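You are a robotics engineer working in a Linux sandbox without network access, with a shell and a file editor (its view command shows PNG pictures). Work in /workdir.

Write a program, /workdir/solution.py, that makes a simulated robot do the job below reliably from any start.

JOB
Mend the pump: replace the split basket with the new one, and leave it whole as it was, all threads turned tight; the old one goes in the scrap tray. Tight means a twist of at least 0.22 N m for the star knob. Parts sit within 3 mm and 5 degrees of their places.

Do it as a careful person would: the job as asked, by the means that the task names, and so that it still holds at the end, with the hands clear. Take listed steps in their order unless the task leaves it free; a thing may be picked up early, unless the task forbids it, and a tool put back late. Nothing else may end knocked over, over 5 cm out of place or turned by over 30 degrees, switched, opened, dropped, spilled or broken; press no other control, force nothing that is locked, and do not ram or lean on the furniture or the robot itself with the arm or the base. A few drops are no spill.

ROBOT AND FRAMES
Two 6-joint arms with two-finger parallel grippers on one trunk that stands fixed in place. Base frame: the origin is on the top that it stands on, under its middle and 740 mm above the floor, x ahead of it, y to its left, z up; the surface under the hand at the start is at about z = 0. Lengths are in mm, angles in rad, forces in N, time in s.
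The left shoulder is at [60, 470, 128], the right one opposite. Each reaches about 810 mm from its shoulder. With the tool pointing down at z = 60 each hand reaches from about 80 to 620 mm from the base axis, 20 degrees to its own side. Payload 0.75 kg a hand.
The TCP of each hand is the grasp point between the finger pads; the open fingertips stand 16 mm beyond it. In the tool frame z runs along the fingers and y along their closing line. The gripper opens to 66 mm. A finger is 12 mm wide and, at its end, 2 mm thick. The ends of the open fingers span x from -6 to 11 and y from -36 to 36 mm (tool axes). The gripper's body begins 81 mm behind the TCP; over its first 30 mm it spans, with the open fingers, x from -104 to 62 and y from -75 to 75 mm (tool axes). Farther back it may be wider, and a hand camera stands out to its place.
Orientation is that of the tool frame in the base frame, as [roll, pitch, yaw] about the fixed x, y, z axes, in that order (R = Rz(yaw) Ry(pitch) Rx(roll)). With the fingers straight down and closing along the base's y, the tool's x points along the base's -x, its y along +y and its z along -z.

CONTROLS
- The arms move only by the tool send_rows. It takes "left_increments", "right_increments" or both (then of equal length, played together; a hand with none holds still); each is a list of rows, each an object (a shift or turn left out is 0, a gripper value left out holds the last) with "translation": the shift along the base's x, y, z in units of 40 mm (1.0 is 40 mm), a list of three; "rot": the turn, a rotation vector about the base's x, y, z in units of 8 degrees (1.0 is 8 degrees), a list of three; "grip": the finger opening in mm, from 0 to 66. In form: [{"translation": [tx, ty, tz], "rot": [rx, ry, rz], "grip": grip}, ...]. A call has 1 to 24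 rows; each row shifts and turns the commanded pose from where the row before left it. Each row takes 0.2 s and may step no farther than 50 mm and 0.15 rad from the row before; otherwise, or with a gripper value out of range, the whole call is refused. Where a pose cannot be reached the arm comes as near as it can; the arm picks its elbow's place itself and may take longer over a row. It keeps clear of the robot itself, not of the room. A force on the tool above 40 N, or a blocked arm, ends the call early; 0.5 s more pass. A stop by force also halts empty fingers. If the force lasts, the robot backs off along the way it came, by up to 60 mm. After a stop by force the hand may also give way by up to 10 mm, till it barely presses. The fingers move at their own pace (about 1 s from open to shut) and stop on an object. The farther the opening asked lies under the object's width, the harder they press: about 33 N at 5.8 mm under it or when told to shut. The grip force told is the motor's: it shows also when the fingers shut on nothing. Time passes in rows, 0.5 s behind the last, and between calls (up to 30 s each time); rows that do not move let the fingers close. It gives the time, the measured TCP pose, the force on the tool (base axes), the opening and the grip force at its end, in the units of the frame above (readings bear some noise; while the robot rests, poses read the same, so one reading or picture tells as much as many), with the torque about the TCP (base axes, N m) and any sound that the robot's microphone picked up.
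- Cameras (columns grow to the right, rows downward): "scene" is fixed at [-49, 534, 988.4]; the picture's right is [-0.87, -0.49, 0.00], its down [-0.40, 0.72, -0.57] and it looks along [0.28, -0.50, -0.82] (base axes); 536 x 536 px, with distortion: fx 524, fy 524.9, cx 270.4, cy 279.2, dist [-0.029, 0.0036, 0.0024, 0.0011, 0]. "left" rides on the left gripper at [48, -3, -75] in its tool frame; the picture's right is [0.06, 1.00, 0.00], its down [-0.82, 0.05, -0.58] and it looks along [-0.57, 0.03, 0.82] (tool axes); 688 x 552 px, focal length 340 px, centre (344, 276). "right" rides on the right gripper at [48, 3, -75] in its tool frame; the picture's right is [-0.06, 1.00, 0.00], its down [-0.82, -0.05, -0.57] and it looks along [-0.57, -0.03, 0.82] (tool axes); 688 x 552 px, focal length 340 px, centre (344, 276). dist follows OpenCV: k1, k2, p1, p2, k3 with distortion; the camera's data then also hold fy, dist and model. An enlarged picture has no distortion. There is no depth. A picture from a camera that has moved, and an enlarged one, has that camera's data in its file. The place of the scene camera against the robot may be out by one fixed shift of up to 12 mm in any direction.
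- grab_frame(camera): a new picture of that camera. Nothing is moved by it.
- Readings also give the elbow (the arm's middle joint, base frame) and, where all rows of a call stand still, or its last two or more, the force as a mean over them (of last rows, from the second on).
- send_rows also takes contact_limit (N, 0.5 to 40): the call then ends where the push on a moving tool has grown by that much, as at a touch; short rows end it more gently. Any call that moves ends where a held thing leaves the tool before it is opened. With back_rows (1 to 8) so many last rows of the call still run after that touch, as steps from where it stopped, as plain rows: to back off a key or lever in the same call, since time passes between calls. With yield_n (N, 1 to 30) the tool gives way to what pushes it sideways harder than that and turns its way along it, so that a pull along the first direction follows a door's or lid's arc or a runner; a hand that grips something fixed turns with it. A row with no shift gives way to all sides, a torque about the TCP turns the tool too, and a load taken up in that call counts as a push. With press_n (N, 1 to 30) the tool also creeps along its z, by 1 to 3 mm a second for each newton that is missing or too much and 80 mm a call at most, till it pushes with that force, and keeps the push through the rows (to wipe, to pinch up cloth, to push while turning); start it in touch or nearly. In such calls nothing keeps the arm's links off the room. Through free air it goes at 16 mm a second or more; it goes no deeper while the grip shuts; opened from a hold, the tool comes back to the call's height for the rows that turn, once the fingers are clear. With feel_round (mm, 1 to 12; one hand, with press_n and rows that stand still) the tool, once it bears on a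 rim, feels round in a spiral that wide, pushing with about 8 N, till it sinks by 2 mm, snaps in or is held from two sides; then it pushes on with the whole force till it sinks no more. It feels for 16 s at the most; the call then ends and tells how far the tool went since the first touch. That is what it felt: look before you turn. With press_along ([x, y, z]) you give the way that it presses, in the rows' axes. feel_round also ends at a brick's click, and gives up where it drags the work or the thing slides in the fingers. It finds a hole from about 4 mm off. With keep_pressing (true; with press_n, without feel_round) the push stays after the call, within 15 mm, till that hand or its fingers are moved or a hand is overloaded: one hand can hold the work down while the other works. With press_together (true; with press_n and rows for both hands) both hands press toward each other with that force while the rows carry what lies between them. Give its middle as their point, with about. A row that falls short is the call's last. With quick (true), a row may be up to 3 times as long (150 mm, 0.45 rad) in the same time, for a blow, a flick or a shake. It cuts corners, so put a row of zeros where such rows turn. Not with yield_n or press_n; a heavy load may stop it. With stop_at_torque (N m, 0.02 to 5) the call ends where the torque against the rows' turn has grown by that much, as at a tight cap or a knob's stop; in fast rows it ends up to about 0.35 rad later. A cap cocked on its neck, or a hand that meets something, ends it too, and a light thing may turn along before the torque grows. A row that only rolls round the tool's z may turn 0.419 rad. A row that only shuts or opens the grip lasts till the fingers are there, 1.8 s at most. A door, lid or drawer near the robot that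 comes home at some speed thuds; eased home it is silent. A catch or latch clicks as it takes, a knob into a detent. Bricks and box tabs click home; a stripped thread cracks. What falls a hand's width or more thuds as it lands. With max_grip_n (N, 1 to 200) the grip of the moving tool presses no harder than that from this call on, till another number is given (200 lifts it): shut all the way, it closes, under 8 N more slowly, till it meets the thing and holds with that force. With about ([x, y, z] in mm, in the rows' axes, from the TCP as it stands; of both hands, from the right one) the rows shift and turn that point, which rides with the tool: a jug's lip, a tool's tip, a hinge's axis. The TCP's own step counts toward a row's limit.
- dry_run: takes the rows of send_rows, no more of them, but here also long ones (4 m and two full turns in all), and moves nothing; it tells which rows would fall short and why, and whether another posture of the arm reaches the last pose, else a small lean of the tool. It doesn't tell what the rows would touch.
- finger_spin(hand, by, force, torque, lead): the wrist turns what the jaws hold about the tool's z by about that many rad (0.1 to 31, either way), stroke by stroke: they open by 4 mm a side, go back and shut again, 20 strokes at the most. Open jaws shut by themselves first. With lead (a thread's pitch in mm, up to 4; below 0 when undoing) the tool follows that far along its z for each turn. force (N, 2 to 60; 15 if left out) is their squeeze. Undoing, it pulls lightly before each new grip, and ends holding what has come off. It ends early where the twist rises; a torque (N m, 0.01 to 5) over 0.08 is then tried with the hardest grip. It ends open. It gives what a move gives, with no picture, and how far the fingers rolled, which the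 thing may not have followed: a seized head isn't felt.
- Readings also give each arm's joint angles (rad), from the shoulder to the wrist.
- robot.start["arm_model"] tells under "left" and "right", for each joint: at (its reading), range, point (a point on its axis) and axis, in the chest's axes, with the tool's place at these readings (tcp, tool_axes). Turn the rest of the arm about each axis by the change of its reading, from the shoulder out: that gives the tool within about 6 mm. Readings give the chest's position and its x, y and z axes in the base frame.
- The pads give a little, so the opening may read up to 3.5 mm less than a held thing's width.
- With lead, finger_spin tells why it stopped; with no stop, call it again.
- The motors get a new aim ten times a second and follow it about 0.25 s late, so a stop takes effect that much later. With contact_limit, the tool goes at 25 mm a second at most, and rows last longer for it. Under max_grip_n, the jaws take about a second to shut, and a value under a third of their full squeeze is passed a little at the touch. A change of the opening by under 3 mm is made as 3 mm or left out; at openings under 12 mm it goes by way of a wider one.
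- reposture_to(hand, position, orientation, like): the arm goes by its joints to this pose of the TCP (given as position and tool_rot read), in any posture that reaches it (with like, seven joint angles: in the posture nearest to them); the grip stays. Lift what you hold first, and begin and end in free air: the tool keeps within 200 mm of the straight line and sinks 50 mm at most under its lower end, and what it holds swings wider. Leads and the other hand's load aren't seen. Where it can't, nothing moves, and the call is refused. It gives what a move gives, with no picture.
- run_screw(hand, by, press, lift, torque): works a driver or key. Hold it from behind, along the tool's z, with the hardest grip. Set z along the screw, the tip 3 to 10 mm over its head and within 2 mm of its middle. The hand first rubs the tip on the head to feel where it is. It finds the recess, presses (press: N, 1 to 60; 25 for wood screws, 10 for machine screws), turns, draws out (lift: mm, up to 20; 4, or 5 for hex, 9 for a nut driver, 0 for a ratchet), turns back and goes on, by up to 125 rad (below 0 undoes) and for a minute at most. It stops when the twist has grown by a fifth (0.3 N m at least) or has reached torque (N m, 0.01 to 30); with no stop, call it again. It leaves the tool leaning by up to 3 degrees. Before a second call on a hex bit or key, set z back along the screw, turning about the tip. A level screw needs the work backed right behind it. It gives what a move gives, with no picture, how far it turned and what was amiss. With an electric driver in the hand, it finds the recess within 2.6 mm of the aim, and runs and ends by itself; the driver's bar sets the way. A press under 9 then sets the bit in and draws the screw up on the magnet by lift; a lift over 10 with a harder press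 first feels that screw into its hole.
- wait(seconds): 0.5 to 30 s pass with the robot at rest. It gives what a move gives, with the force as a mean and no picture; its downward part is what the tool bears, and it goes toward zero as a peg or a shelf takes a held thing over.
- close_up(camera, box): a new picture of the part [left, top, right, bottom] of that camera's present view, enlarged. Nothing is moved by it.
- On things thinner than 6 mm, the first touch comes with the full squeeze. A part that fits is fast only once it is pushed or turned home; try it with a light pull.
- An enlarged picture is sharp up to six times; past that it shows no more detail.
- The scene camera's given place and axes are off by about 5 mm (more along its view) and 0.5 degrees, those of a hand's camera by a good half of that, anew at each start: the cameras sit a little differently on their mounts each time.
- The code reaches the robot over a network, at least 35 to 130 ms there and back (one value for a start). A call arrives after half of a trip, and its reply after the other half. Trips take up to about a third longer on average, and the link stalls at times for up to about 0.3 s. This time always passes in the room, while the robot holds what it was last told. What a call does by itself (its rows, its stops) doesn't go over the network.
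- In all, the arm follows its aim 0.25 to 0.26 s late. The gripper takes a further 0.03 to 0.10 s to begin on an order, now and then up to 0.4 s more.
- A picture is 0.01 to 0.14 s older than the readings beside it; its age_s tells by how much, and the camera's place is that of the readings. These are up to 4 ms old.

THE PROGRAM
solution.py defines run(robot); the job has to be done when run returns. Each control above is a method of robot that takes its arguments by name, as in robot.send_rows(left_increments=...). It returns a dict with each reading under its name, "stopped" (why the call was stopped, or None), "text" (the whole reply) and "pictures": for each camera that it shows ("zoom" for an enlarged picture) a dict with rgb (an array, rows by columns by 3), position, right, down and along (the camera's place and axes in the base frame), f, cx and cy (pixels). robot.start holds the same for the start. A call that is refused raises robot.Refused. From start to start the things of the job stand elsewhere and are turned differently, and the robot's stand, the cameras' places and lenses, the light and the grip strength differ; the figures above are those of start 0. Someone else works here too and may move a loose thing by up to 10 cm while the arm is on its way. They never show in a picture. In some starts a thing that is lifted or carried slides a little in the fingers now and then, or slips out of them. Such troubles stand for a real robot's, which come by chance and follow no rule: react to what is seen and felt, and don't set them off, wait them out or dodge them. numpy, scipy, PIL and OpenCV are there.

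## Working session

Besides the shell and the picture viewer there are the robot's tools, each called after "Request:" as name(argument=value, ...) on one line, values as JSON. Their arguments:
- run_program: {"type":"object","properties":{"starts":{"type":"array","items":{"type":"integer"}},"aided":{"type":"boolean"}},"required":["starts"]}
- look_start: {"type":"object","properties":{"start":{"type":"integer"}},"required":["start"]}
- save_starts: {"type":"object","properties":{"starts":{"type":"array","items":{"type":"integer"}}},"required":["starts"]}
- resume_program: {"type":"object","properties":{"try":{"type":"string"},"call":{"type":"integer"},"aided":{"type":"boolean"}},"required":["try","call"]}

Start 0 reads:
t: 0.0
left_position: [300.5, 470.4, 326.0]
left_tool_rot: [-3.142, -0.007, -3.141]
left_force: [-0.5, -0.1, -0.2]
left_torque: [0.0, 0.0, 0.03]
left_gripper_width: 65.9
left_finger_force: 0.0
left_joint angles: [-0.002, -0.337, 0.0, 1.585, 0.0, 1.901, -0.002]
left_elbow: [16.8, 469.9, 430.9]
right_position: [300.3, -469.8, 326.0]
right_tool_rot: [-3.14, -0.009, -3.138]
right_force: [-0.2, -0.4, 0.4]
right_torque: [0.04, -0.02, 0.03]
right_gripper_width: 65.9
right_finger_force: 0.0
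right_joint angles: [0.002, -0.335, 0.0, 1.585, -0.002, 1.902, -0.003]
right_elbow: [17.1, -469.9, 430.9]
chest position: [0.1, -0.2, 127.8]
chest axes: [[1.0, 0.0, 0.0], [0.0, 1.0, 0.0], [0.0, 0.0, 1.0]]
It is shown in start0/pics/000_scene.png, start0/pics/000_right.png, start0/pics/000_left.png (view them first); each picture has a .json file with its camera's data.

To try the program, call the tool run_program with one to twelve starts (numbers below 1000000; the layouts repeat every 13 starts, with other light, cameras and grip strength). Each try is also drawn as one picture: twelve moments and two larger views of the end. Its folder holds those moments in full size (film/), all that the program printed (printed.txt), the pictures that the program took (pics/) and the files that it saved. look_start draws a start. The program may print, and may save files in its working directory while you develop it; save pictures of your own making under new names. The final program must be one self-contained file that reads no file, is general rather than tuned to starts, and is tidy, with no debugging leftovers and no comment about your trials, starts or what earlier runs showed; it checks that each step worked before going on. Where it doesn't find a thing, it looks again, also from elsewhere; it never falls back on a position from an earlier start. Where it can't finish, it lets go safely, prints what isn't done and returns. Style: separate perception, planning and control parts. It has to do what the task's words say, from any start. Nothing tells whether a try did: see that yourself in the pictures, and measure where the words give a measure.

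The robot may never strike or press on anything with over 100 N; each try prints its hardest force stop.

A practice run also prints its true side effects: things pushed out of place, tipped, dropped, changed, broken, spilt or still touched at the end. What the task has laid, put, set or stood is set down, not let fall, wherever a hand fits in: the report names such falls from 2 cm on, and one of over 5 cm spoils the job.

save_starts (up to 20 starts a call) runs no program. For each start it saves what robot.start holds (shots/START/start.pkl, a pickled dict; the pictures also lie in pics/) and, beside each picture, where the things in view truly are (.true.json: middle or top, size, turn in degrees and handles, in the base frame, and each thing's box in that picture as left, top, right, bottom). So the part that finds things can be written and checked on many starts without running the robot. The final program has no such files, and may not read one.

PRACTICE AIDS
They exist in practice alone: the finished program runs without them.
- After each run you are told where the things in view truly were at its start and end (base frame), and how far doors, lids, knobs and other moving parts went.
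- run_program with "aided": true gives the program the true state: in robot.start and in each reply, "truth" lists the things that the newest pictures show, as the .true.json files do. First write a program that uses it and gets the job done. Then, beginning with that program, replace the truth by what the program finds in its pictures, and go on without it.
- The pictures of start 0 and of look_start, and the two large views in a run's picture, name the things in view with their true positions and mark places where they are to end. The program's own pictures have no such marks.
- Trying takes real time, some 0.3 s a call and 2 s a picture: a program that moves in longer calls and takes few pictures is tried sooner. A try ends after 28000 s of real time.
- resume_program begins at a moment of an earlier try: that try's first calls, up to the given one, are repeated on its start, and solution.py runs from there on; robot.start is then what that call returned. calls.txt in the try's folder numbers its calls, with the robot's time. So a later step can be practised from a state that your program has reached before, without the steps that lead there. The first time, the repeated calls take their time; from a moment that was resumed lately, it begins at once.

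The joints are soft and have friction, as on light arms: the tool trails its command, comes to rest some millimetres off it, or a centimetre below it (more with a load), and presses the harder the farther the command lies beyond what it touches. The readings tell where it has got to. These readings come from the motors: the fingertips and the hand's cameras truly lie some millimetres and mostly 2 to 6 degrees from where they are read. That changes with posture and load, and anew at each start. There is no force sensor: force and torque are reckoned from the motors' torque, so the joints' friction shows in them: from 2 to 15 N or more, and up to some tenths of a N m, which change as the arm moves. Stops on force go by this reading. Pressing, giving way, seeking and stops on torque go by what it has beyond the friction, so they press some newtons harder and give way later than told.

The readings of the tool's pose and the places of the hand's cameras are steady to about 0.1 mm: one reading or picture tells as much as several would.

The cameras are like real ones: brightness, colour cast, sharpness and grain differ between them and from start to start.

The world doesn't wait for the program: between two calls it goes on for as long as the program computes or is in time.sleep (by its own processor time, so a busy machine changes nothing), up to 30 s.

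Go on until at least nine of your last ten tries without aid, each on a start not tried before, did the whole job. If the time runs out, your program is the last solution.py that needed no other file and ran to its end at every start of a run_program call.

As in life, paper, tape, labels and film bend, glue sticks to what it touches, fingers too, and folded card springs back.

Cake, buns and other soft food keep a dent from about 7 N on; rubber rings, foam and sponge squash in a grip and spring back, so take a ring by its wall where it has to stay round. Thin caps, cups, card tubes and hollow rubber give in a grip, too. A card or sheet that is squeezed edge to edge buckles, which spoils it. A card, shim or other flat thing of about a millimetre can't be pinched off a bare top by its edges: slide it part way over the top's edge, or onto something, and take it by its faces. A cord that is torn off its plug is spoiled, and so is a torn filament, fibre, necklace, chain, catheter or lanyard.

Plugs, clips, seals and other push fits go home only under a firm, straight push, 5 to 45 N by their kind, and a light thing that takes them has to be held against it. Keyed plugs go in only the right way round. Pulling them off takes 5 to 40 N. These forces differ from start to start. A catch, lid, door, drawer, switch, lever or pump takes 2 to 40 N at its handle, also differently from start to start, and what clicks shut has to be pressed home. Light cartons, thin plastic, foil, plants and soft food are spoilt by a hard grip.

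```bash
cd /workdir; ls -laR . | head -50; for f in start0/pics/*.json; do echo $f; cat $f; echo; done; nproc; free -g; python3 -V
```

```text
.:
total 16
drwxr-xr-x  4 agent agent 4096 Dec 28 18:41 .
drwxr-xr-x 22 root  root  4096 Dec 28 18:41 ..
drwxr-xr-x  2 agent agent 4096 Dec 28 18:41 pics
drwxr-xr-x  3 agent agent 4096 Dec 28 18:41 start0

./pics:
total 8
drwxr-xr-x 2 agent agent 4096 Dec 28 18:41 .
drwxr-xr-x 4 agent agent 4096 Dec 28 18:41 ..

./start0:
total 12
drwxr-xr-x 3 agent agent 4096 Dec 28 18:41 .
drwxr-xr-x 4 agent agent 4096 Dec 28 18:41 ..
drwxr-xr-x 2 agent agent 4096 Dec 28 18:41 pics

./start0/pics:
total 1512
drwxr-xr-x 2 agent agent   4096 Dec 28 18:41 .
drwxr-xr-x 3 agent agent   4096 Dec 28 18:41 ..
-rw-r--r-- 1 agent agent    193 Jan  1  1970 000_left.json
-rw-r--r-- 1 agent agent 463441 Jan  1  1970 000_left.png
-rw-r--r-- 1 agent agent    197 Jan  1  1970 000_right.json
-rw-r--r-- 1 agent agent 567092 Jan  1  1970 000_right.png
-rw-r--r-- 1 agent agent    273 Jan  1  1970 000_scene.json
-rw-r--r-- 1 agent agent 488702 Jan  1  1970 000_scene.png
start0/pics/000_left.json
{"position": [253.7, 466.3, 402.1], "right": [-0.0609, 0.9981, 0.0003], "down": [0.8205, 0.0499, 0.5694], "along": [0.5684, 0.035, -0.822], "f": 339.7, "cx": 344.0, "cy": 276.0, "age_s": 0.031}
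start0/pics/000_right.json
{"position": [254.5, -468.0, 401.0], "right": [0.0545, 0.9986, -0.0028], "down": [0.8219, -0.0432, 0.5679], "along": [0.567, -0.0333, -0.8231], "f": 339.7, "cx": 344.0, "cy": 276.0, "age_s": 0.045}
start0/pics/000_scene.json
{"position": [-49.0, 534.0, 988.4], "right": [-0.8736, -0.4866, 0.0], "down": [-0.4009, 0.7198, -0.5667], "along": [0.2758, -0.4951, -0.8239], "f": 524.0, "cx": 270.4, "cy": 279.2, "fy": 524.9, "dist": [-0.029, 0.0036, 0.0024, 0.0011, 0], "model": "radial", "age_s": 0.025}
2
               total        used        free      shared  buff/cache   available
Mem:               3           0           3           0           0           3
Swap:              0           0           0
Python 3.13.15
```

View /workdir/start0/pics/000_scene.png

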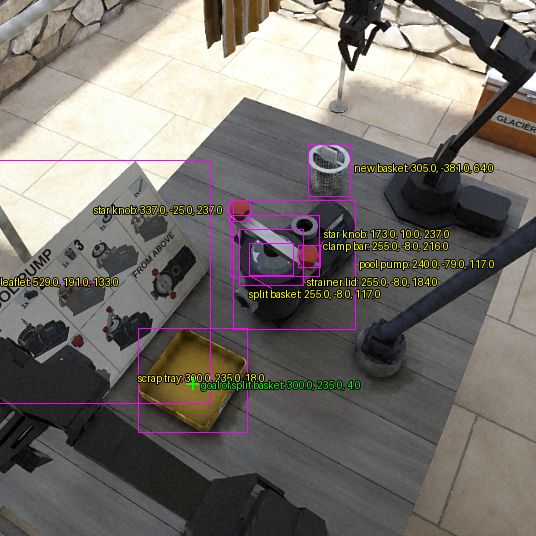

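View /workdir/start0/pics/000_right.png

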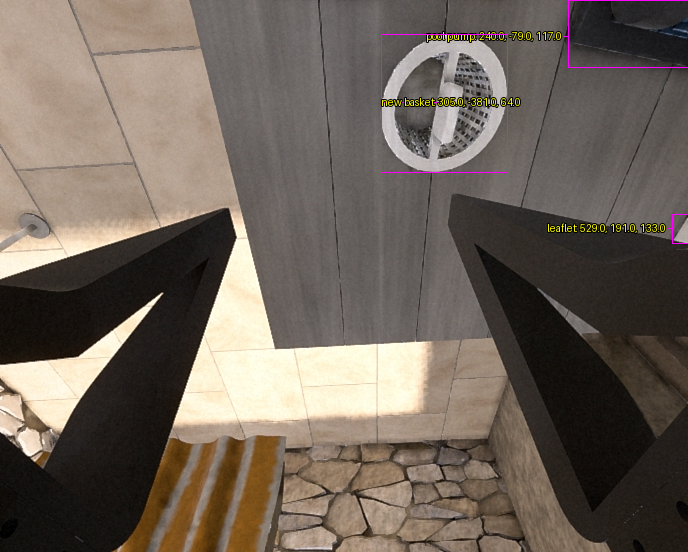

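View /workdir/start0/pics/000_left.png

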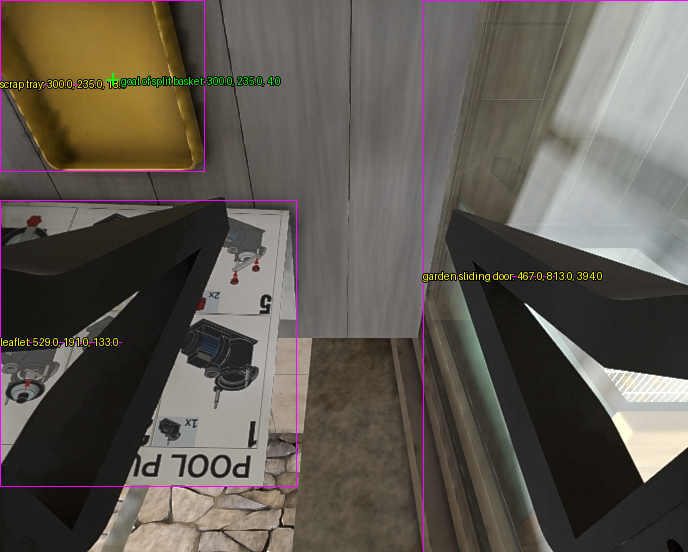

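Request:
save_starts(starts=[0,1,2,3,4,5,6,7,8,9,10,11,12])

```text
shots/0: start.pkl, pics/000_scene.true.json, pics/000_right.true.json, pics/000_left.true.json
shots/1: start.pkl, pics/000_scene.true.json, pics/000_right.true.json, pics/000_left.true.json
shots/2: start.pkl, pics/000_scene.true.json, pics/000_right.true.json, pics/000_left.true.json
shots/3: start.pkl, pics/000_scene.true.json, pics/000_right.true.json, pics/000_left.true.json
shots/4: start.pkl, pics/000_scene.true.json, pics/000_right.true.json, pics/000_left.true.json
shots/5: start.pkl, pics/000_scene.true.json, pics/000_right.true.json, pics/000_left.true.json
shots/6: start.pkl, pics/000_scene.true.json, pics/000_right.true.json, pics/000_left.true.json
shots/7: start.pkl, pics/000_scene.true.json, pics/000_right.true.json, pics/000_left.true.json
shots/8: start.pkl, pics/000_scene.true.json, pics/000_right.true.json, pics/000_left.true.json
shots/9: start.pkl, pics/000_scene.true.json, pics/000_right.true.json, pics/000_left.true.json
shots/10: start.pkl, pics/000_scene.true.json, pics/000_right.true.json, pics/000_left.true.json
shots/11: start.pkl, pics/000_scene.true.json, pics/000_right.true.json, pics/000_left.true.json
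shots/12: start.pkl, pics/000_scene.true.json, pics/000_right.true.json, pics/000_left.true.json
```

```bash
cd /workdir; ls -R shots/0; cat shots/0/pics/000_scene.true.json; echo; python3 -c "
import pickle,pprint
s=pickle.load(open('shots/0/start.pkl','rb'))
for k,v in s.items():
    if k=='pictures':
        for c,p in v.items(): print(c,{a:(b if a!='rgb' else b.shape) for a,b in p.items()})
    else: print(k, v)
"; pip list 2>/dev/null
```

```text
shots/0:
pics
start.pkl

shots/0/pics:
000_left.json
000_left.png
000_left.true.json
000_right.json
000_right.png
000_right.true.json
000_scene.json
000_scene.png
000_scene.true.json
{"time_s": 0.0, "things": [{"name": "pool pump", "centre": [240.0, -79.0, 117.0], "size": [324.0, 192.0, 233.0], "yaw": -102.0, "tilt": 0, "foot_top_z": [0.0, 233.0], "box": [233, 200, 355, 329]}, {"name": "new basket", "centre": [305.0, -381.0, 64.0], "size": [102.0, 102.0, 127.0], "yaw": -6.0, "tilt": 0, "foot_top_z": [0.0, 127.0], "box": [308, 144, 350, 196]}, {"name": "strainer lid", "centre": [255.0, -8.0, 184.0], "size": [132.0, 132.0, 51.0], "yaw": -102.0, "tilt": 0, "foot_top_z": [158.0, 209.0], "box": [239, 229, 303, 285]}, {"name": "clamp bar", "centre": [255.0, -8.0, 216.0], "size": [200.0, 26.0, 14.0], "yaw": -12.0, "tilt": 0, "foot_top_z": [209.0, 223.0], "box": [230, 215, 319, 276]}, {"name": "star knob", "centre": [173.0, 10.0, 237.0], "size": [40.0, 40.0, 29.0], "yaw": -102.0, "tilt": 0, "foot_top_z": [223.0, 252.0], "box": [298, 245, 320, 267]}, {"name": "star knob", "centre": [337.0, -25.0, 237.0], "size": [40.0, 40.0, 29.0], "yaw": -102.0, "tilt": 0, "foot_top_z": [223.0, 252.0], "box": [229, 200, 250, 221]}, {"name": "split basket", "centre": [255.0, -8.0, 117.0], "size": [102.0, 102.0, 127.0], "yaw": -102.0, "tilt": 0, "foot_top_z":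 [53.0, 180.0], "box": [249, 243, 293, 275]}, {"name": "scrap tray", "top": [300.0, 235.0, 4.0], "size": [154.0, 154.0], "yaw": -90.0}, {"name": "garden sliding door", "centre": [467.0, 813.0, 394.0], "handles": [[-195.0, 871.0, 290.0]], "moves": "slides", "axis": [1.0, 0.0, 0.0], "now": 1250.0, "shut_open": [0.0, 1250.0]}, {"name": "scrap tray", "centre": [300.0, 235.0, 18.0], "size": [160.0, 160.0, 35.0], "yaw": -90.0, "tilt": 0, "foot_top_z": [0.0, 35.0], "box": [138, 328, 247, 432]}, {"name": "leaflet", "centre": [529.0, 191.0, 133.0], "size": [420.0, 193.0, 265.0], "yaw": -92.0, "tilt": 0, "foot_top_z": [0.0, 265.0], "box": [-12, 160, 210, 403]}]}
stopped None
text t: 0.0
left_position: [300.5, 470.4, 326.0]
left_tool_rot: [-3.142, -0.007, -3.141]
left_force: [-0.5, -0.1, -0.2]
left_torque: [0.0, 0.0, 0.03]
left_gripper_width: 65.9
left_finger_force: 0.0
left_joint angles: [-0.002, -0.337, 0.0, 1.585, 0.0, 1.901, -0.002]
left_elbow: [16.8, 469.9, 430.9]
right_position: [300.3, -469.8, 326.0]
right_tool_rot: [-3.14, -0.009, -3.138]
right_force: [-0.2, -0.4, 0.4]
right_torque: [0.04, -0.02, 0.03]
right_gripper_width: 65.9
right_finger_force: 0.0
right_joint angles: [0.002, -0.335, 0.0, 1.585, -0.002, 1.902, -0.003]
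right_elbow: [17.1, -469.9, 430.9]
chest position: [0.1, -0.2, 127.8]
chest axes: [[1.0, 0.0, 0.0], [0.0, 1.0, 0.0], [0.0, 0.0, 1.0]]
t 0.0
left_position [300.5, 470.4, 326.0]
left_tool_rot [-3.142, -0.007, -3.141]
left_force [-0.5, -0.1, -0.2]
left_torque [0.0, 0.0, 0.03]
left_gripper_width 65.9
left_finger_force 0.0
left_joint angles [-0.002, -0.337, 0.0, 1.585, 0.0, 1.901, -0.002]
left_elbow [16.8, 469.9, 430.9]
right_position [300.3, -469.8, 326.0]
right_tool_rot [-3.14, -0.009, -3.138]
right_force [-0.2, -0.4, 0.4]
right_torque [0.04, -0.02, 0.03]
right_gripper_width 65.9
right_finger_force 0.0
right_joint angles [0.002, -0.335, 0.0, 1.585, -0.002, 1.902, -0.003]
right_elbow [17.1, -469.9, 430.9]
chest position [0.1, -0.2, 127.8]
chest axes [[1.0, 0.0, 0.0], [0.0, 1.0, 0.0], [0.0, 0.0, 1.0]]
scene {'position': array([-49. , 534. , 988.4]), 'right': array([-0.8736, -0.4866,  0.    ]), 'down': array([-0.4009,  0.7198, -0.5667]), 'along': array([ 0.2758, -0.4951, -0.8239]), 'f': 524.0, 'cx': 270.4, 'cy': 279.2, 'fy': 524.9, 'dist': array([-0.029 ,  0.0036,  0.0024,  0.0011,  0.    ]), 'model': 'radial', 'age_s': 0.025, 'rgb': (536, 536, 3)}
right {'position': array([ 254.5, -468. ,  401. ]), 'right': array([ 0.0545,  0.9986, -0.0028]), 'down': array([ 0.8219, -0.0432,  0.5679]), 'along': array([ 0.567 , -0.0333, -0.8231]), 'f': 339.7, 'cx': 344.0, 'cy': 276.0, 'age_s': 0.045, 'rgb': (552, 688, 3)}
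left {'position': array([253.7, 466.3, 402.1]), 'right': array([-6.090e-02,  9.981e-01,  3.000e-04]), 'down': array([0.8205, 0.0499, 0.5694]), 'along': array([ 0.5684,  0.035 , -0.822 ]), 'f': 339.7, 'cx': 344.0, 'cy': 276.0, 'age_s': 0.031, 'rgb': (552, 688, 3)}
arm_model {'left': {'at': [-0.00122, -0.33598, 0.00017, 1.58493, -0.00035, 1.90049, -0.00227], 'range': [[-3.05433, 3.05433], [-1.81514, 1.22173], [0.0, 0.0], [0.03491, 3.10669], [-3.05433, 3.05433], [-1.8326, 2.19911], [-3.05433, 3.05433]], 'point': [[60.0, 470.0, -48.0], [60.0, 470.0, 0.0], [60.0, 470.0, 0.0], [17.3, 469.9, 302.9], [207.0, 470.2, 366.2], [301.9, 470.3, 397.8], [301.1, 470.3, 293.1]], 'axis': [[0.0, 0.0, -1.0], [-0.0012, 1.0, 0.0], [0.0, 0.0, 0.0], [-0.0012, 1.0, 0.0], [-0.9486, -0.0011, -0.3164], [-0.0013, 1.0, 0.0003], [0.0077, -0.0003, 1.0]], 'slides': [False, False, False, False, False, False, False], 'tcp': [300.4, 470.4, 198.1], 'tool_axes': [[-1.0, 0.0001, 0.0069], [0.0001, 1.0, 0.0003], [-0.0069, 0.0003, -1.0]]}, 'right': {'at': [0.0014, -0.33545, 0.0, 1.58476, -0.00192, 1.90189, -0.00419], 'range': [[-3.05433, 3.05433], [-1.81514, 1.22173], [0.0, 0.0], [0.03491, 3.10669], [-3.05433, 3.05433], [-1.8326, 2.19911], [-3.05433, 3.05433]], 'point': [[60.0, -470.0, -48.0], [60.0, -470.0, 0.0], [60.0, -470.0, 0.0], [17.5, -470.1, 302.9], [207.2, -469.8, 366.1], [302.1, -469.6, 397.7], [301.1, -469.8, 293.0]], 'axis': [[0.0, 0.0, 1.0], [-0.0015, 1.0, 0.0], [0.0, 0.0, 0.0], [-0.0015, 1.0, 0.0], [0.9488, 0.0014, 0.3159], [-0.0009, 1.0, -0.0018], [-0.0096, -0.0018, -1.0]], 'slides': [False, False, False, False, False, False, False], 'tcp': [300.3, -470.0, 198.0], 'tool_axes': [[-1.0, -0.0043, 0.0088], [-0.0043, 1.0, -0.0017], [-0.0088, -0.0018, -1.0]]}}
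```

```bash
cd /workdir; python3 -c "
import json
for s in range(13):
    t=json.load(open(f'shots/{s}/pics/000_scene.true.json'))
    c=json.load(open(f'shots/{s}/pics/000_scene.json'))
    print('START',s,c['position'],c['along'],c['f'])
    for x in t['things']:
        print('   ',x['name'],x.get('centre',x.get('top')),x.get('size'),x.get('yaw'),x.get('foot_top_z'))
"
python3 -c "
from PIL import Image
ims=[Image.open(f'shots/{s}/pics/000_scene.png') for s in range(13)]
print([i.size for i in ims])
for k in range(0,13,6):
    W=Image.new('RGB',(536*3,536*2))
    for j,i in enumerate(ims[k:k+6]): W.paste(i,((j%3)*536,(j//3)*536))
    W.save(f'/tmp/m{k}.png')
"; python3 -c "
import numpy, scipy, cv2, PIL; print(numpy.__version__, scipy.__version__, cv2.__version__, PIL.__version__)
import importlib
for m in ['matplotlib','torch','sklearn','skimage','mujoco','numba']:
    print(m, importlib.util.find_spec(m) is not None)
"; which gcc g++ cc
```

```text
START 0 [-49.0, 534.0, 988.4] [0.2758, -0.4951, -0.8239] 524.0
    pool pump [240.0, -79.0, 117.0] [324.0, 192.0, 233.0] -102.0 [0.0, 233.0]
    new basket [305.0, -381.0, 64.0] [102.0, 102.0, 127.0] -6.0 [0.0, 127.0]
    strainer lid [255.0, -8.0, 184.0] [132.0, 132.0, 51.0] -102.0 [158.0, 209.0]
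    clamp bar [255.0, -8.0, 216.0] [200.0, 26.0, 14.0] -12.0 [209.0, 223.0]
    star knob [173.0, 10.0, 237.0] [40.0, 40.0, 29.0] -102.0 [223.0, 252.0]
    star knob [337.0, -25.0, 237.0] [40.0, 40.0, 29.0] -102.0 [223.0, 252.0]
    split basket [255.0, -8.0, 117.0] [102.0, 102.0, 127.0] -102.0 [53.0, 180.0]
    scrap tray [300.0, 235.0, 4.0] [154.0, 154.0] -90.0 None
    garden sliding door [467.0, 813.0, 394.0] None None None
    scrap tray [300.0, 235.0, 18.0] [160.0, 160.0, 35.0] -90.0 [0.0, 35.0]
    leaflet [529.0, 191.0, 133.0] [420.0, 193.0, 265.0] -92.0 [0.0, 265.0]
START 1 [-181.6, -522.9, 1091.4] [0.3688, 0.4993, -0.784] 680.7
    pool pump [179.0, 27.0, 117.0] [324.0, 192.0, 233.0] -92.0 [0.0, 233.0]
    new basket [367.0, -331.0, 64.0] [102.0, 102.0, 127.0] -114.0 [0.0, 127.0]
    strainer lid [183.0, 100.0, 184.0] [132.0, 132.0, 51.0] -92.0 [158.0, 209.0]
    clamp bar [183.0, 100.0, 216.0] [200.0, 26.0, 14.0] -2.0 [209.0, 223.0]
    star knob [99.0, 103.0, 237.0] [40.0, 40.0, 29.0] -92.0 [223.0, 252.0]
    star knob [266.0, 96.0, 237.0] [40.0, 40.0, 29.0] -92.0 [223.0, 252.0]
    split basket [183.0, 100.0, 117.0] [102.0, 102.0, 127.0] -92.0 [53.0, 180.0]
    scrap tray [420.0, -12.0, 4.0] [154.0, 154.0] 120.0 None
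START 2 [-261.2, -526.1, 849.2] [0.5735, 0.488, -0.6579] 618.5
    pool pump [328.0, -125.0, 117.0] [324.0, 192.0, 233.0] -146.0 [0.0, 233.0]
    new basket [264.0, -365.0, 64.0] [102.0, 102.0, 127.0] 88.0 [0.0, 127.0]
    strainer lid [388.0, -84.0, 184.0] [132.0, 132.0, 51.0] -146.0 [158.0, 209.0]
    clamp bar [388.0, -84.0, 216.0] [200.0, 26.0, 14.0] -56.0 [209.0, 223.0]
    star knob [341.0, -14.0, 237.0] [40.0, 40.0, 29.0] -146.0 [223.0, 252.0]
    star knob [436.0, -153.0, 237.0] [40.0, 40.0, 29.0] -146.0 [223.0, 252.0]
    split basket [388.0, -84.0, 117.0] [102.0, 102.0, 127.0] -146.0 [53.0, 180.0]
    scrap tray [400.0, 185.0, 4.0] [154.0, 154.0] -90.0 None
    garden sliding door [567.0, 763.0, 394.0] None None None
    leaflet [612.0, 310.0, 133.0] [420.0, 193.0, 265.0] -91.0 [0.0, 265.0]
    scrap tray [400.0, 185.0, 18.0] [160.0, 160.0, 35.0] -90.0 [0.0, 35.0]
START 3 [-290.9, 726.6, 1354.3] [0.4303, -0.4489, -0.7832] 626.5
    pool pump [199.0, -110.0, 117.0] [324.0, 192.0, 233.0] -98.0 [0.0, 233.0]
    new basket [459.0, -138.0, 64.0] [102.0, 102.0, 127.0] 78.0 [0.0, 127.0]
    strainer lid [209.0, -38.0, 184.0] [132.0, 132.0, 51.0] -98.0 [158.0, 209.0]
    clamp bar [209.0, -38.0, 216.0] [200.0, 26.0, 14.0] -8.0 [209.0, 223.0]
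    star knob [126.0, -27.0, 237.0] [40.0, 40.0, 29.0] -98.0 [223.0, 252.0]
    star knob [292.0, -49.0, 237.0] [40.0, 40.0, 29.0] -98.0 [223.0, 252.0]
    split basket [209.0, -38.0, 117.0] [102.0, 102.0, 127.0] -98.0 [53.0, 180.0]
    scrap tray [431.0, 130.0, 4.0] [154.0, 154.0] 73.0 None
    leaflet [644.0, 360.0, 133.0] [420.0, 193.0, 265.0] -91.0 [0.0, 265.0]
START 4 [-324.7, -794.8, 1232.8] [0.4271, 0.5418, -0.7239] 711.1
    pool pump [236.0, -118.0, 117.0] [324.0, 192.0, 233.0] -82.0 [0.0, 233.0]
    new basket [341.0, -390.0, 64.0] [102.0, 102.0, 127.0] -94.0 [0.0, 127.0]
    strainer lid [226.0, -46.0, 184.0] [132.0, 132.0, 51.0] -82.0 [158.0, 209.0]
    clamp bar [226.0, -46.0, 216.0] [200.0, 26.0, 14.0] 8.0 [209.0, 223.0]
    star knob [143.0, -57.0, 237.0] [40.0, 40.0, 29.0] -82.0 [223.0, 252.0]
    star knob [310.0, -35.0, 237.0] [40.0, 40.0, 29.0] -82.0 [223.0, 252.0]
    split basket [226.0, -46.0, 117.0] [102.0, 102.0, 127.0] -82.0 [53.0, 180.0]
    scrap tray [400.0, 185.0, 4.0] [154.0, 154.0] -90.0 None
    garden sliding door [567.0, 763.0, 394.0] None None None
    leaflet [617.0, 316.0, 133.0] [420.0, 193.0, 265.0] -88.0 [0.0, 265.0]
    scrap tray [400.0, 185.0, 18.0] [160.0, 160.0, 35.0] -90.0 [0.0, 35.0]
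START 5 [-224.6, 497.0, 1018.1] [0.4582, -0.4674, -0.756] 570.6
    pool pump [191.0, -97.0, 117.0] [324.0, 192.0, 233.0] -85.0 [0.0, 233.0]
    new basket [431.0, -334.0, 64.0] [102.0, 102.0, 127.0] -77.0 [0.0, 127.0]
    strainer lid [184.0, -24.0, 184.0] [132.0, 132.0, 51.0] -85.0 [158.0, 209.0]
    clamp bar [184.0, -24.0, 216.0] [200.0, 26.0, 14.0] 5.0 [209.0, 223.0]
    star knob [101.0, -32.0, 237.0] [40.0, 40.0, 29.0] -85.0 [223.0, 252.0]
    star knob [268.0, -16.0, 237.0] [40.0, 40.0, 29.0] -85.0 [223.0, 252.0]
    split basket [184.0, -24.0, 117.0] [102.0, 102.0, 127.0] -85.0 [53.0, 180.0]
    scrap tray [400.0, 185.0, 4.0] [154.0, 154.0] -90.0 None
    garden sliding door [567.0, 763.0, 394.0] None None None
    scrap tray [400.0, 185.0, 18.0] [160.0, 160.0, 35.0] -90.0 [0.0, 35.0]
START 6 [-237.0, 511.1, 925.7] [0.5134, -0.5093, -0.6906] 523.4
    pool pump [272.0, -103.0, 117.0] [324.0, 192.0, 233.0] -85.0 [0.0, 233.0]
    new basket [339.0, -468.0, 64.0] [102.0, 102.0, 127.0] -84.0 [0.0, 127.0]
    strainer lid [265.0, -30.0, 184.0] [132.0, 132.0, 51.0] -85.0 [158.0, 209.0]
    clamp bar [265.0, -30.0, 216.0] [200.0, 26.0, 14.0] 5.0 [209.0, 223.0]
    star knob [182.0, -38.0, 237.0] [40.0, 40.0, 29.0] -85.0 [223.0, 252.0]
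    star knob [349.0, -22.0, 237.0] [40.0, 40.0, 29.0] -85.0 [223.0, 252.0]
    split basket [265.0, -30.0, 117.0] [102.0, 102.0, 127.0] -85.0 [53.0, 180.0]
    scrap tray [400.0, 185.0, 4.0] [154.0, 154.0] -90.0 None
    garden sliding door [567.0, 763.0, 394.0] None None None
    scrap tray [400.0, 185.0, 18.0] [160.0, 160.0, 35.0] -90.0 [0.0, 35.0]
START 7 [-142.9, -522.8, 1012.1] [0.479, 0.4479, -0.7549] 526.3
    pool pump [278.0, -112.0, 117.0] [324.0, 192.0, 233.0] -39.0 [0.0, 233.0]
    new basket [382.0, -446.0, 64.0] [102.0, 102.0, 127.0] 80.0 [0.0, 127.0]
    strainer lid [222.0, -66.0, 184.0] [132.0, 132.0, 51.0] -39.0 [158.0, 209.0]
    clamp bar [222.0, -66.0, 216.0] [200.0, 26.0, 14.0] 51.0 [209.0, 223.0]
    star knob [169.0, -131.0, 237.0] [40.0, 40.0, 29.0] -39.0 [223.0, 252.0]
    star knob [275.0, -1.0, 237.0] [40.0, 40.0, 29.0] -39.0 [223.0, 252.0]
    split basket [222.0, -66.0, 117.0] [102.0, 102.0, 127.0] -39.0 [53.0, 180.0]
    scrap tray [400.0, 185.0, 4.0] [154.0, 154.0] -90.0 None
    garden sliding door [567.0, 763.0, 394.0] None None None
    scrap tray [400.0, 185.0, 18.0] [160.0, 160.0, 35.0] -90.0 [0.0, 35.0]
START 8 [-84.4, 591.8, 1037.1] [0.2849, -0.4875, -0.8253] 555.4
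    pool pump [261.0, -70.0, 117.0] [324.0, 192.0, 233.0] -90.0 [0.0, 233.0]
    new basket [76.0, -212.0, 64.0] [102.0, 102.0, 127.0] 17.0 [0.0, 127.0]
    strainer lid [261.0, 3.0, 184.0] [132.0, 132.0, 51.0] -90.0 [158.0, 209.0]
    clamp bar [261.0, 3.0, 216.0] [200.0, 26.0, 14.0] 0.0 [209.0, 223.0]
    star knob [177.0, 3.0, 237.0] [40.0, 40.0, 29.0] -90.0 [223.0, 252.0]
    star knob [345.0, 3.0, 237.0] [40.0, 40.0, 29.0] -90.0 [223.0, 252.0]
    split basket [261.0, 3.0, 117.0] [102.0, 102.0, 127.0] -90.0 [53.0, 180.0]
    scrap tray [250.0, 235.0, 4.0] [154.0, 154.0] -90.0 None
    leaflet [463.0, 339.0, 133.0] [420.0, 193.0, 265.0] -87.0 [0.0, 265.0]
    garden sliding door [417.0, 813.0, 394.0] None None None
    scrap tray [250.0, 235.0, 18.0] [160.0, 160.0, 35.0] -90.0 [0.0, 35.0]
START 9 [-332.0, 899.1, 1241.8] [0.4501, -0.5593, -0.6961] 634.9
    pool pump [186.0, 13.0, 117.0] [324.0, 192.0, 233.0] -88.0 [0.0, 233.0]
    new basket [383.0, -212.0, 64.0] [102.0, 102.0, 127.0] -4.0 [0.0, 127.0]
    strainer lid [184.0, 86.0, 184.0] [132.0, 132.0, 51.0] -88.0 [158.0, 209.0]
    clamp bar [184.0, 86.0, 216.0] [200.0, 26.0, 14.0] 2.0 [209.0, 223.0]
    star knob [100.0, 83.0, 237.0] [40.0, 40.0, 29.0] -88.0 [223.0, 252.0]
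    star knob [268.0, 88.0, 237.0] [40.0, 40.0, 29.0] -88.0 [223.0, 252.0]
    split basket [184.0, 86.0, 117.0] [102.0, 102.0, 127.0] -88.0 [53.0, 180.0]
    scrap tray [400.0, 285.0, 4.0] [154.0, 154.0] -90.0 None
    scrap tray [400.0, 285.0, 18.0] [160.0, 160.0, 35.0] -90.0 [0.0, 35.0]
START 10 [-430.6, -738.8, 1229.9] [0.5142, 0.4476, -0.7316] 711.1
    pool pump [237.0, -148.0, 117.0] [324.0, 192.0, 233.0] -63.0 [0.0, 233.0]
    new basket [296.0, -483.0, 64.0] [102.0, 102.0, 127.0] -90.0 [0.0, 127.0]
    strainer lid [204.0, -83.0, 184.0] [132.0, 132.0, 51.0] -63.0 [158.0, 209.0]
    clamp bar [204.0, -83.0, 216.0] [200.0, 26.0, 14.0] 27.0 [209.0, 223.0]
    star knob [129.0, -121.0, 237.0] [40.0, 40.0, 29.0] -63.0 [223.0, 252.0]
    star knob [280.0, -46.0, 237.0] [40.0, 40.0, 29.0] -63.0 [223.0, 252.0]
    split basket [204.0, -83.0, 117.0] [102.0, 102.0, 127.0] -63.0 [53.0, 180.0]
    scrap tray [400.0, 185.0, 4.0] [154.0, 154.0] -90.0 None
    garden sliding door [567.0, 763.0, 394.0] None None None
    scrap tray [400.0, 185.0, 18.0] [160.0, 160.0, 35.0] -90.0 [0.0, 35.0]
    leaflet [624.0, 262.0, 133.0] [420.0, 193.0, 265.0] -86.0 [0.0, 265.0]
START 11 [794.6, -554.5, 822.8] [-0.5671, 0.5954, -0.5692] 424.9
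    pool pump [250.0, 153.0, 117.0] [324.0, 192.0, 233.0] 135.0 [0.0, 233.0]
    new basket [-44.0, 135.0, 64.0] [102.0, 102.0, 127.0] -27.0 [0.0, 127.0]
    strainer lid [302.0, 102.0, 184.0] [132.0, 132.0, 51.0] 135.0 [158.0, 209.0]
    clamp bar [302.0, 102.0, 216.0] [200.0, 26.0, 14.0] -135.0 [209.0, 223.0]
    star knob [361.0, 161.0, 237.0] [40.0, 40.0, 29.0] 135.0 [223.0, 252.0]
    star knob [243.0, 42.0, 237.0] [40.0, 40.0, 29.0] 135.0 [223.0, 252.0]
    split basket [302.0, 102.0, 117.0] [102.0, 102.0, 127.0] 135.0 [53.0, 180.0]
    scrap tray [0.0, -185.0, 4.0] [154.0, 154.0] 90.0 None
START 12 [-278.2, -720.1, 868.7] [0.4767, 0.688, -0.5472] 483.0
    pool pump [179.0, 60.0, 117.0] [324.0, 192.0, 233.0] -83.0 [0.0, 233.0]
    new basket [376.0, -27.0, 64.0] [102.0, 102.0, 127.0] 12.0 [0.0, 127.0]
    strainer lid [170.0, 132.0, 184.0] [132.0, 132.0, 51.0] -83.0 [158.0, 209.0]
    clamp bar [170.0, 132.0, 216.0] [200.0, 26.0, 14.0] 7.0 [209.0, 223.0]
    star knob [87.0, 122.0, 237.0] [40.0, 40.0, 29.0] -83.0 [223.0, 252.0]
    star knob [253.0, 142.0, 237.0] [40.0, 40.0, 29.0] -83.0 [223.0, 252.0]
    split basket [170.0, 132.0, 117.0] [102.0, 102.0, 127.0] -83.0 [53.0, 180.0]
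    scrap tray [400.0, 285.0, 4.0] [154.0, 154.0] -90.0 None
    scrap tray [400.0, 285.0, 18.0] [160.0, 160.0, 35.0] -90.0 [0.0, 35.0]
[(536, 536), (536, 536), (536, 536), (536, 536), (536, 536), (536, 536), (536, 536), (536, 536), (536, 536), (536, 536), (536, 536), (536, 536), (536, 536)]
2.3.5 1.16.1 4.12.0 12.3.0
matplotlib False
torch False
sklearn False
skimage False
mujoco True
numba Falsewhich: no gcc in (/usr/local/sbin:/usr/local/bin:/usr/sbin:/usr/bin:/sbin:/bin)
which: no g++ in (/usr/local/sbin:/usr/local/bin:/usr/sbin:/usr/bin:/sbin:/bin)
which: no cc in (/usr/local/sbin:/usr/local/bin:/usr/sbin:/usr/bin:/sbin:/bin)
```

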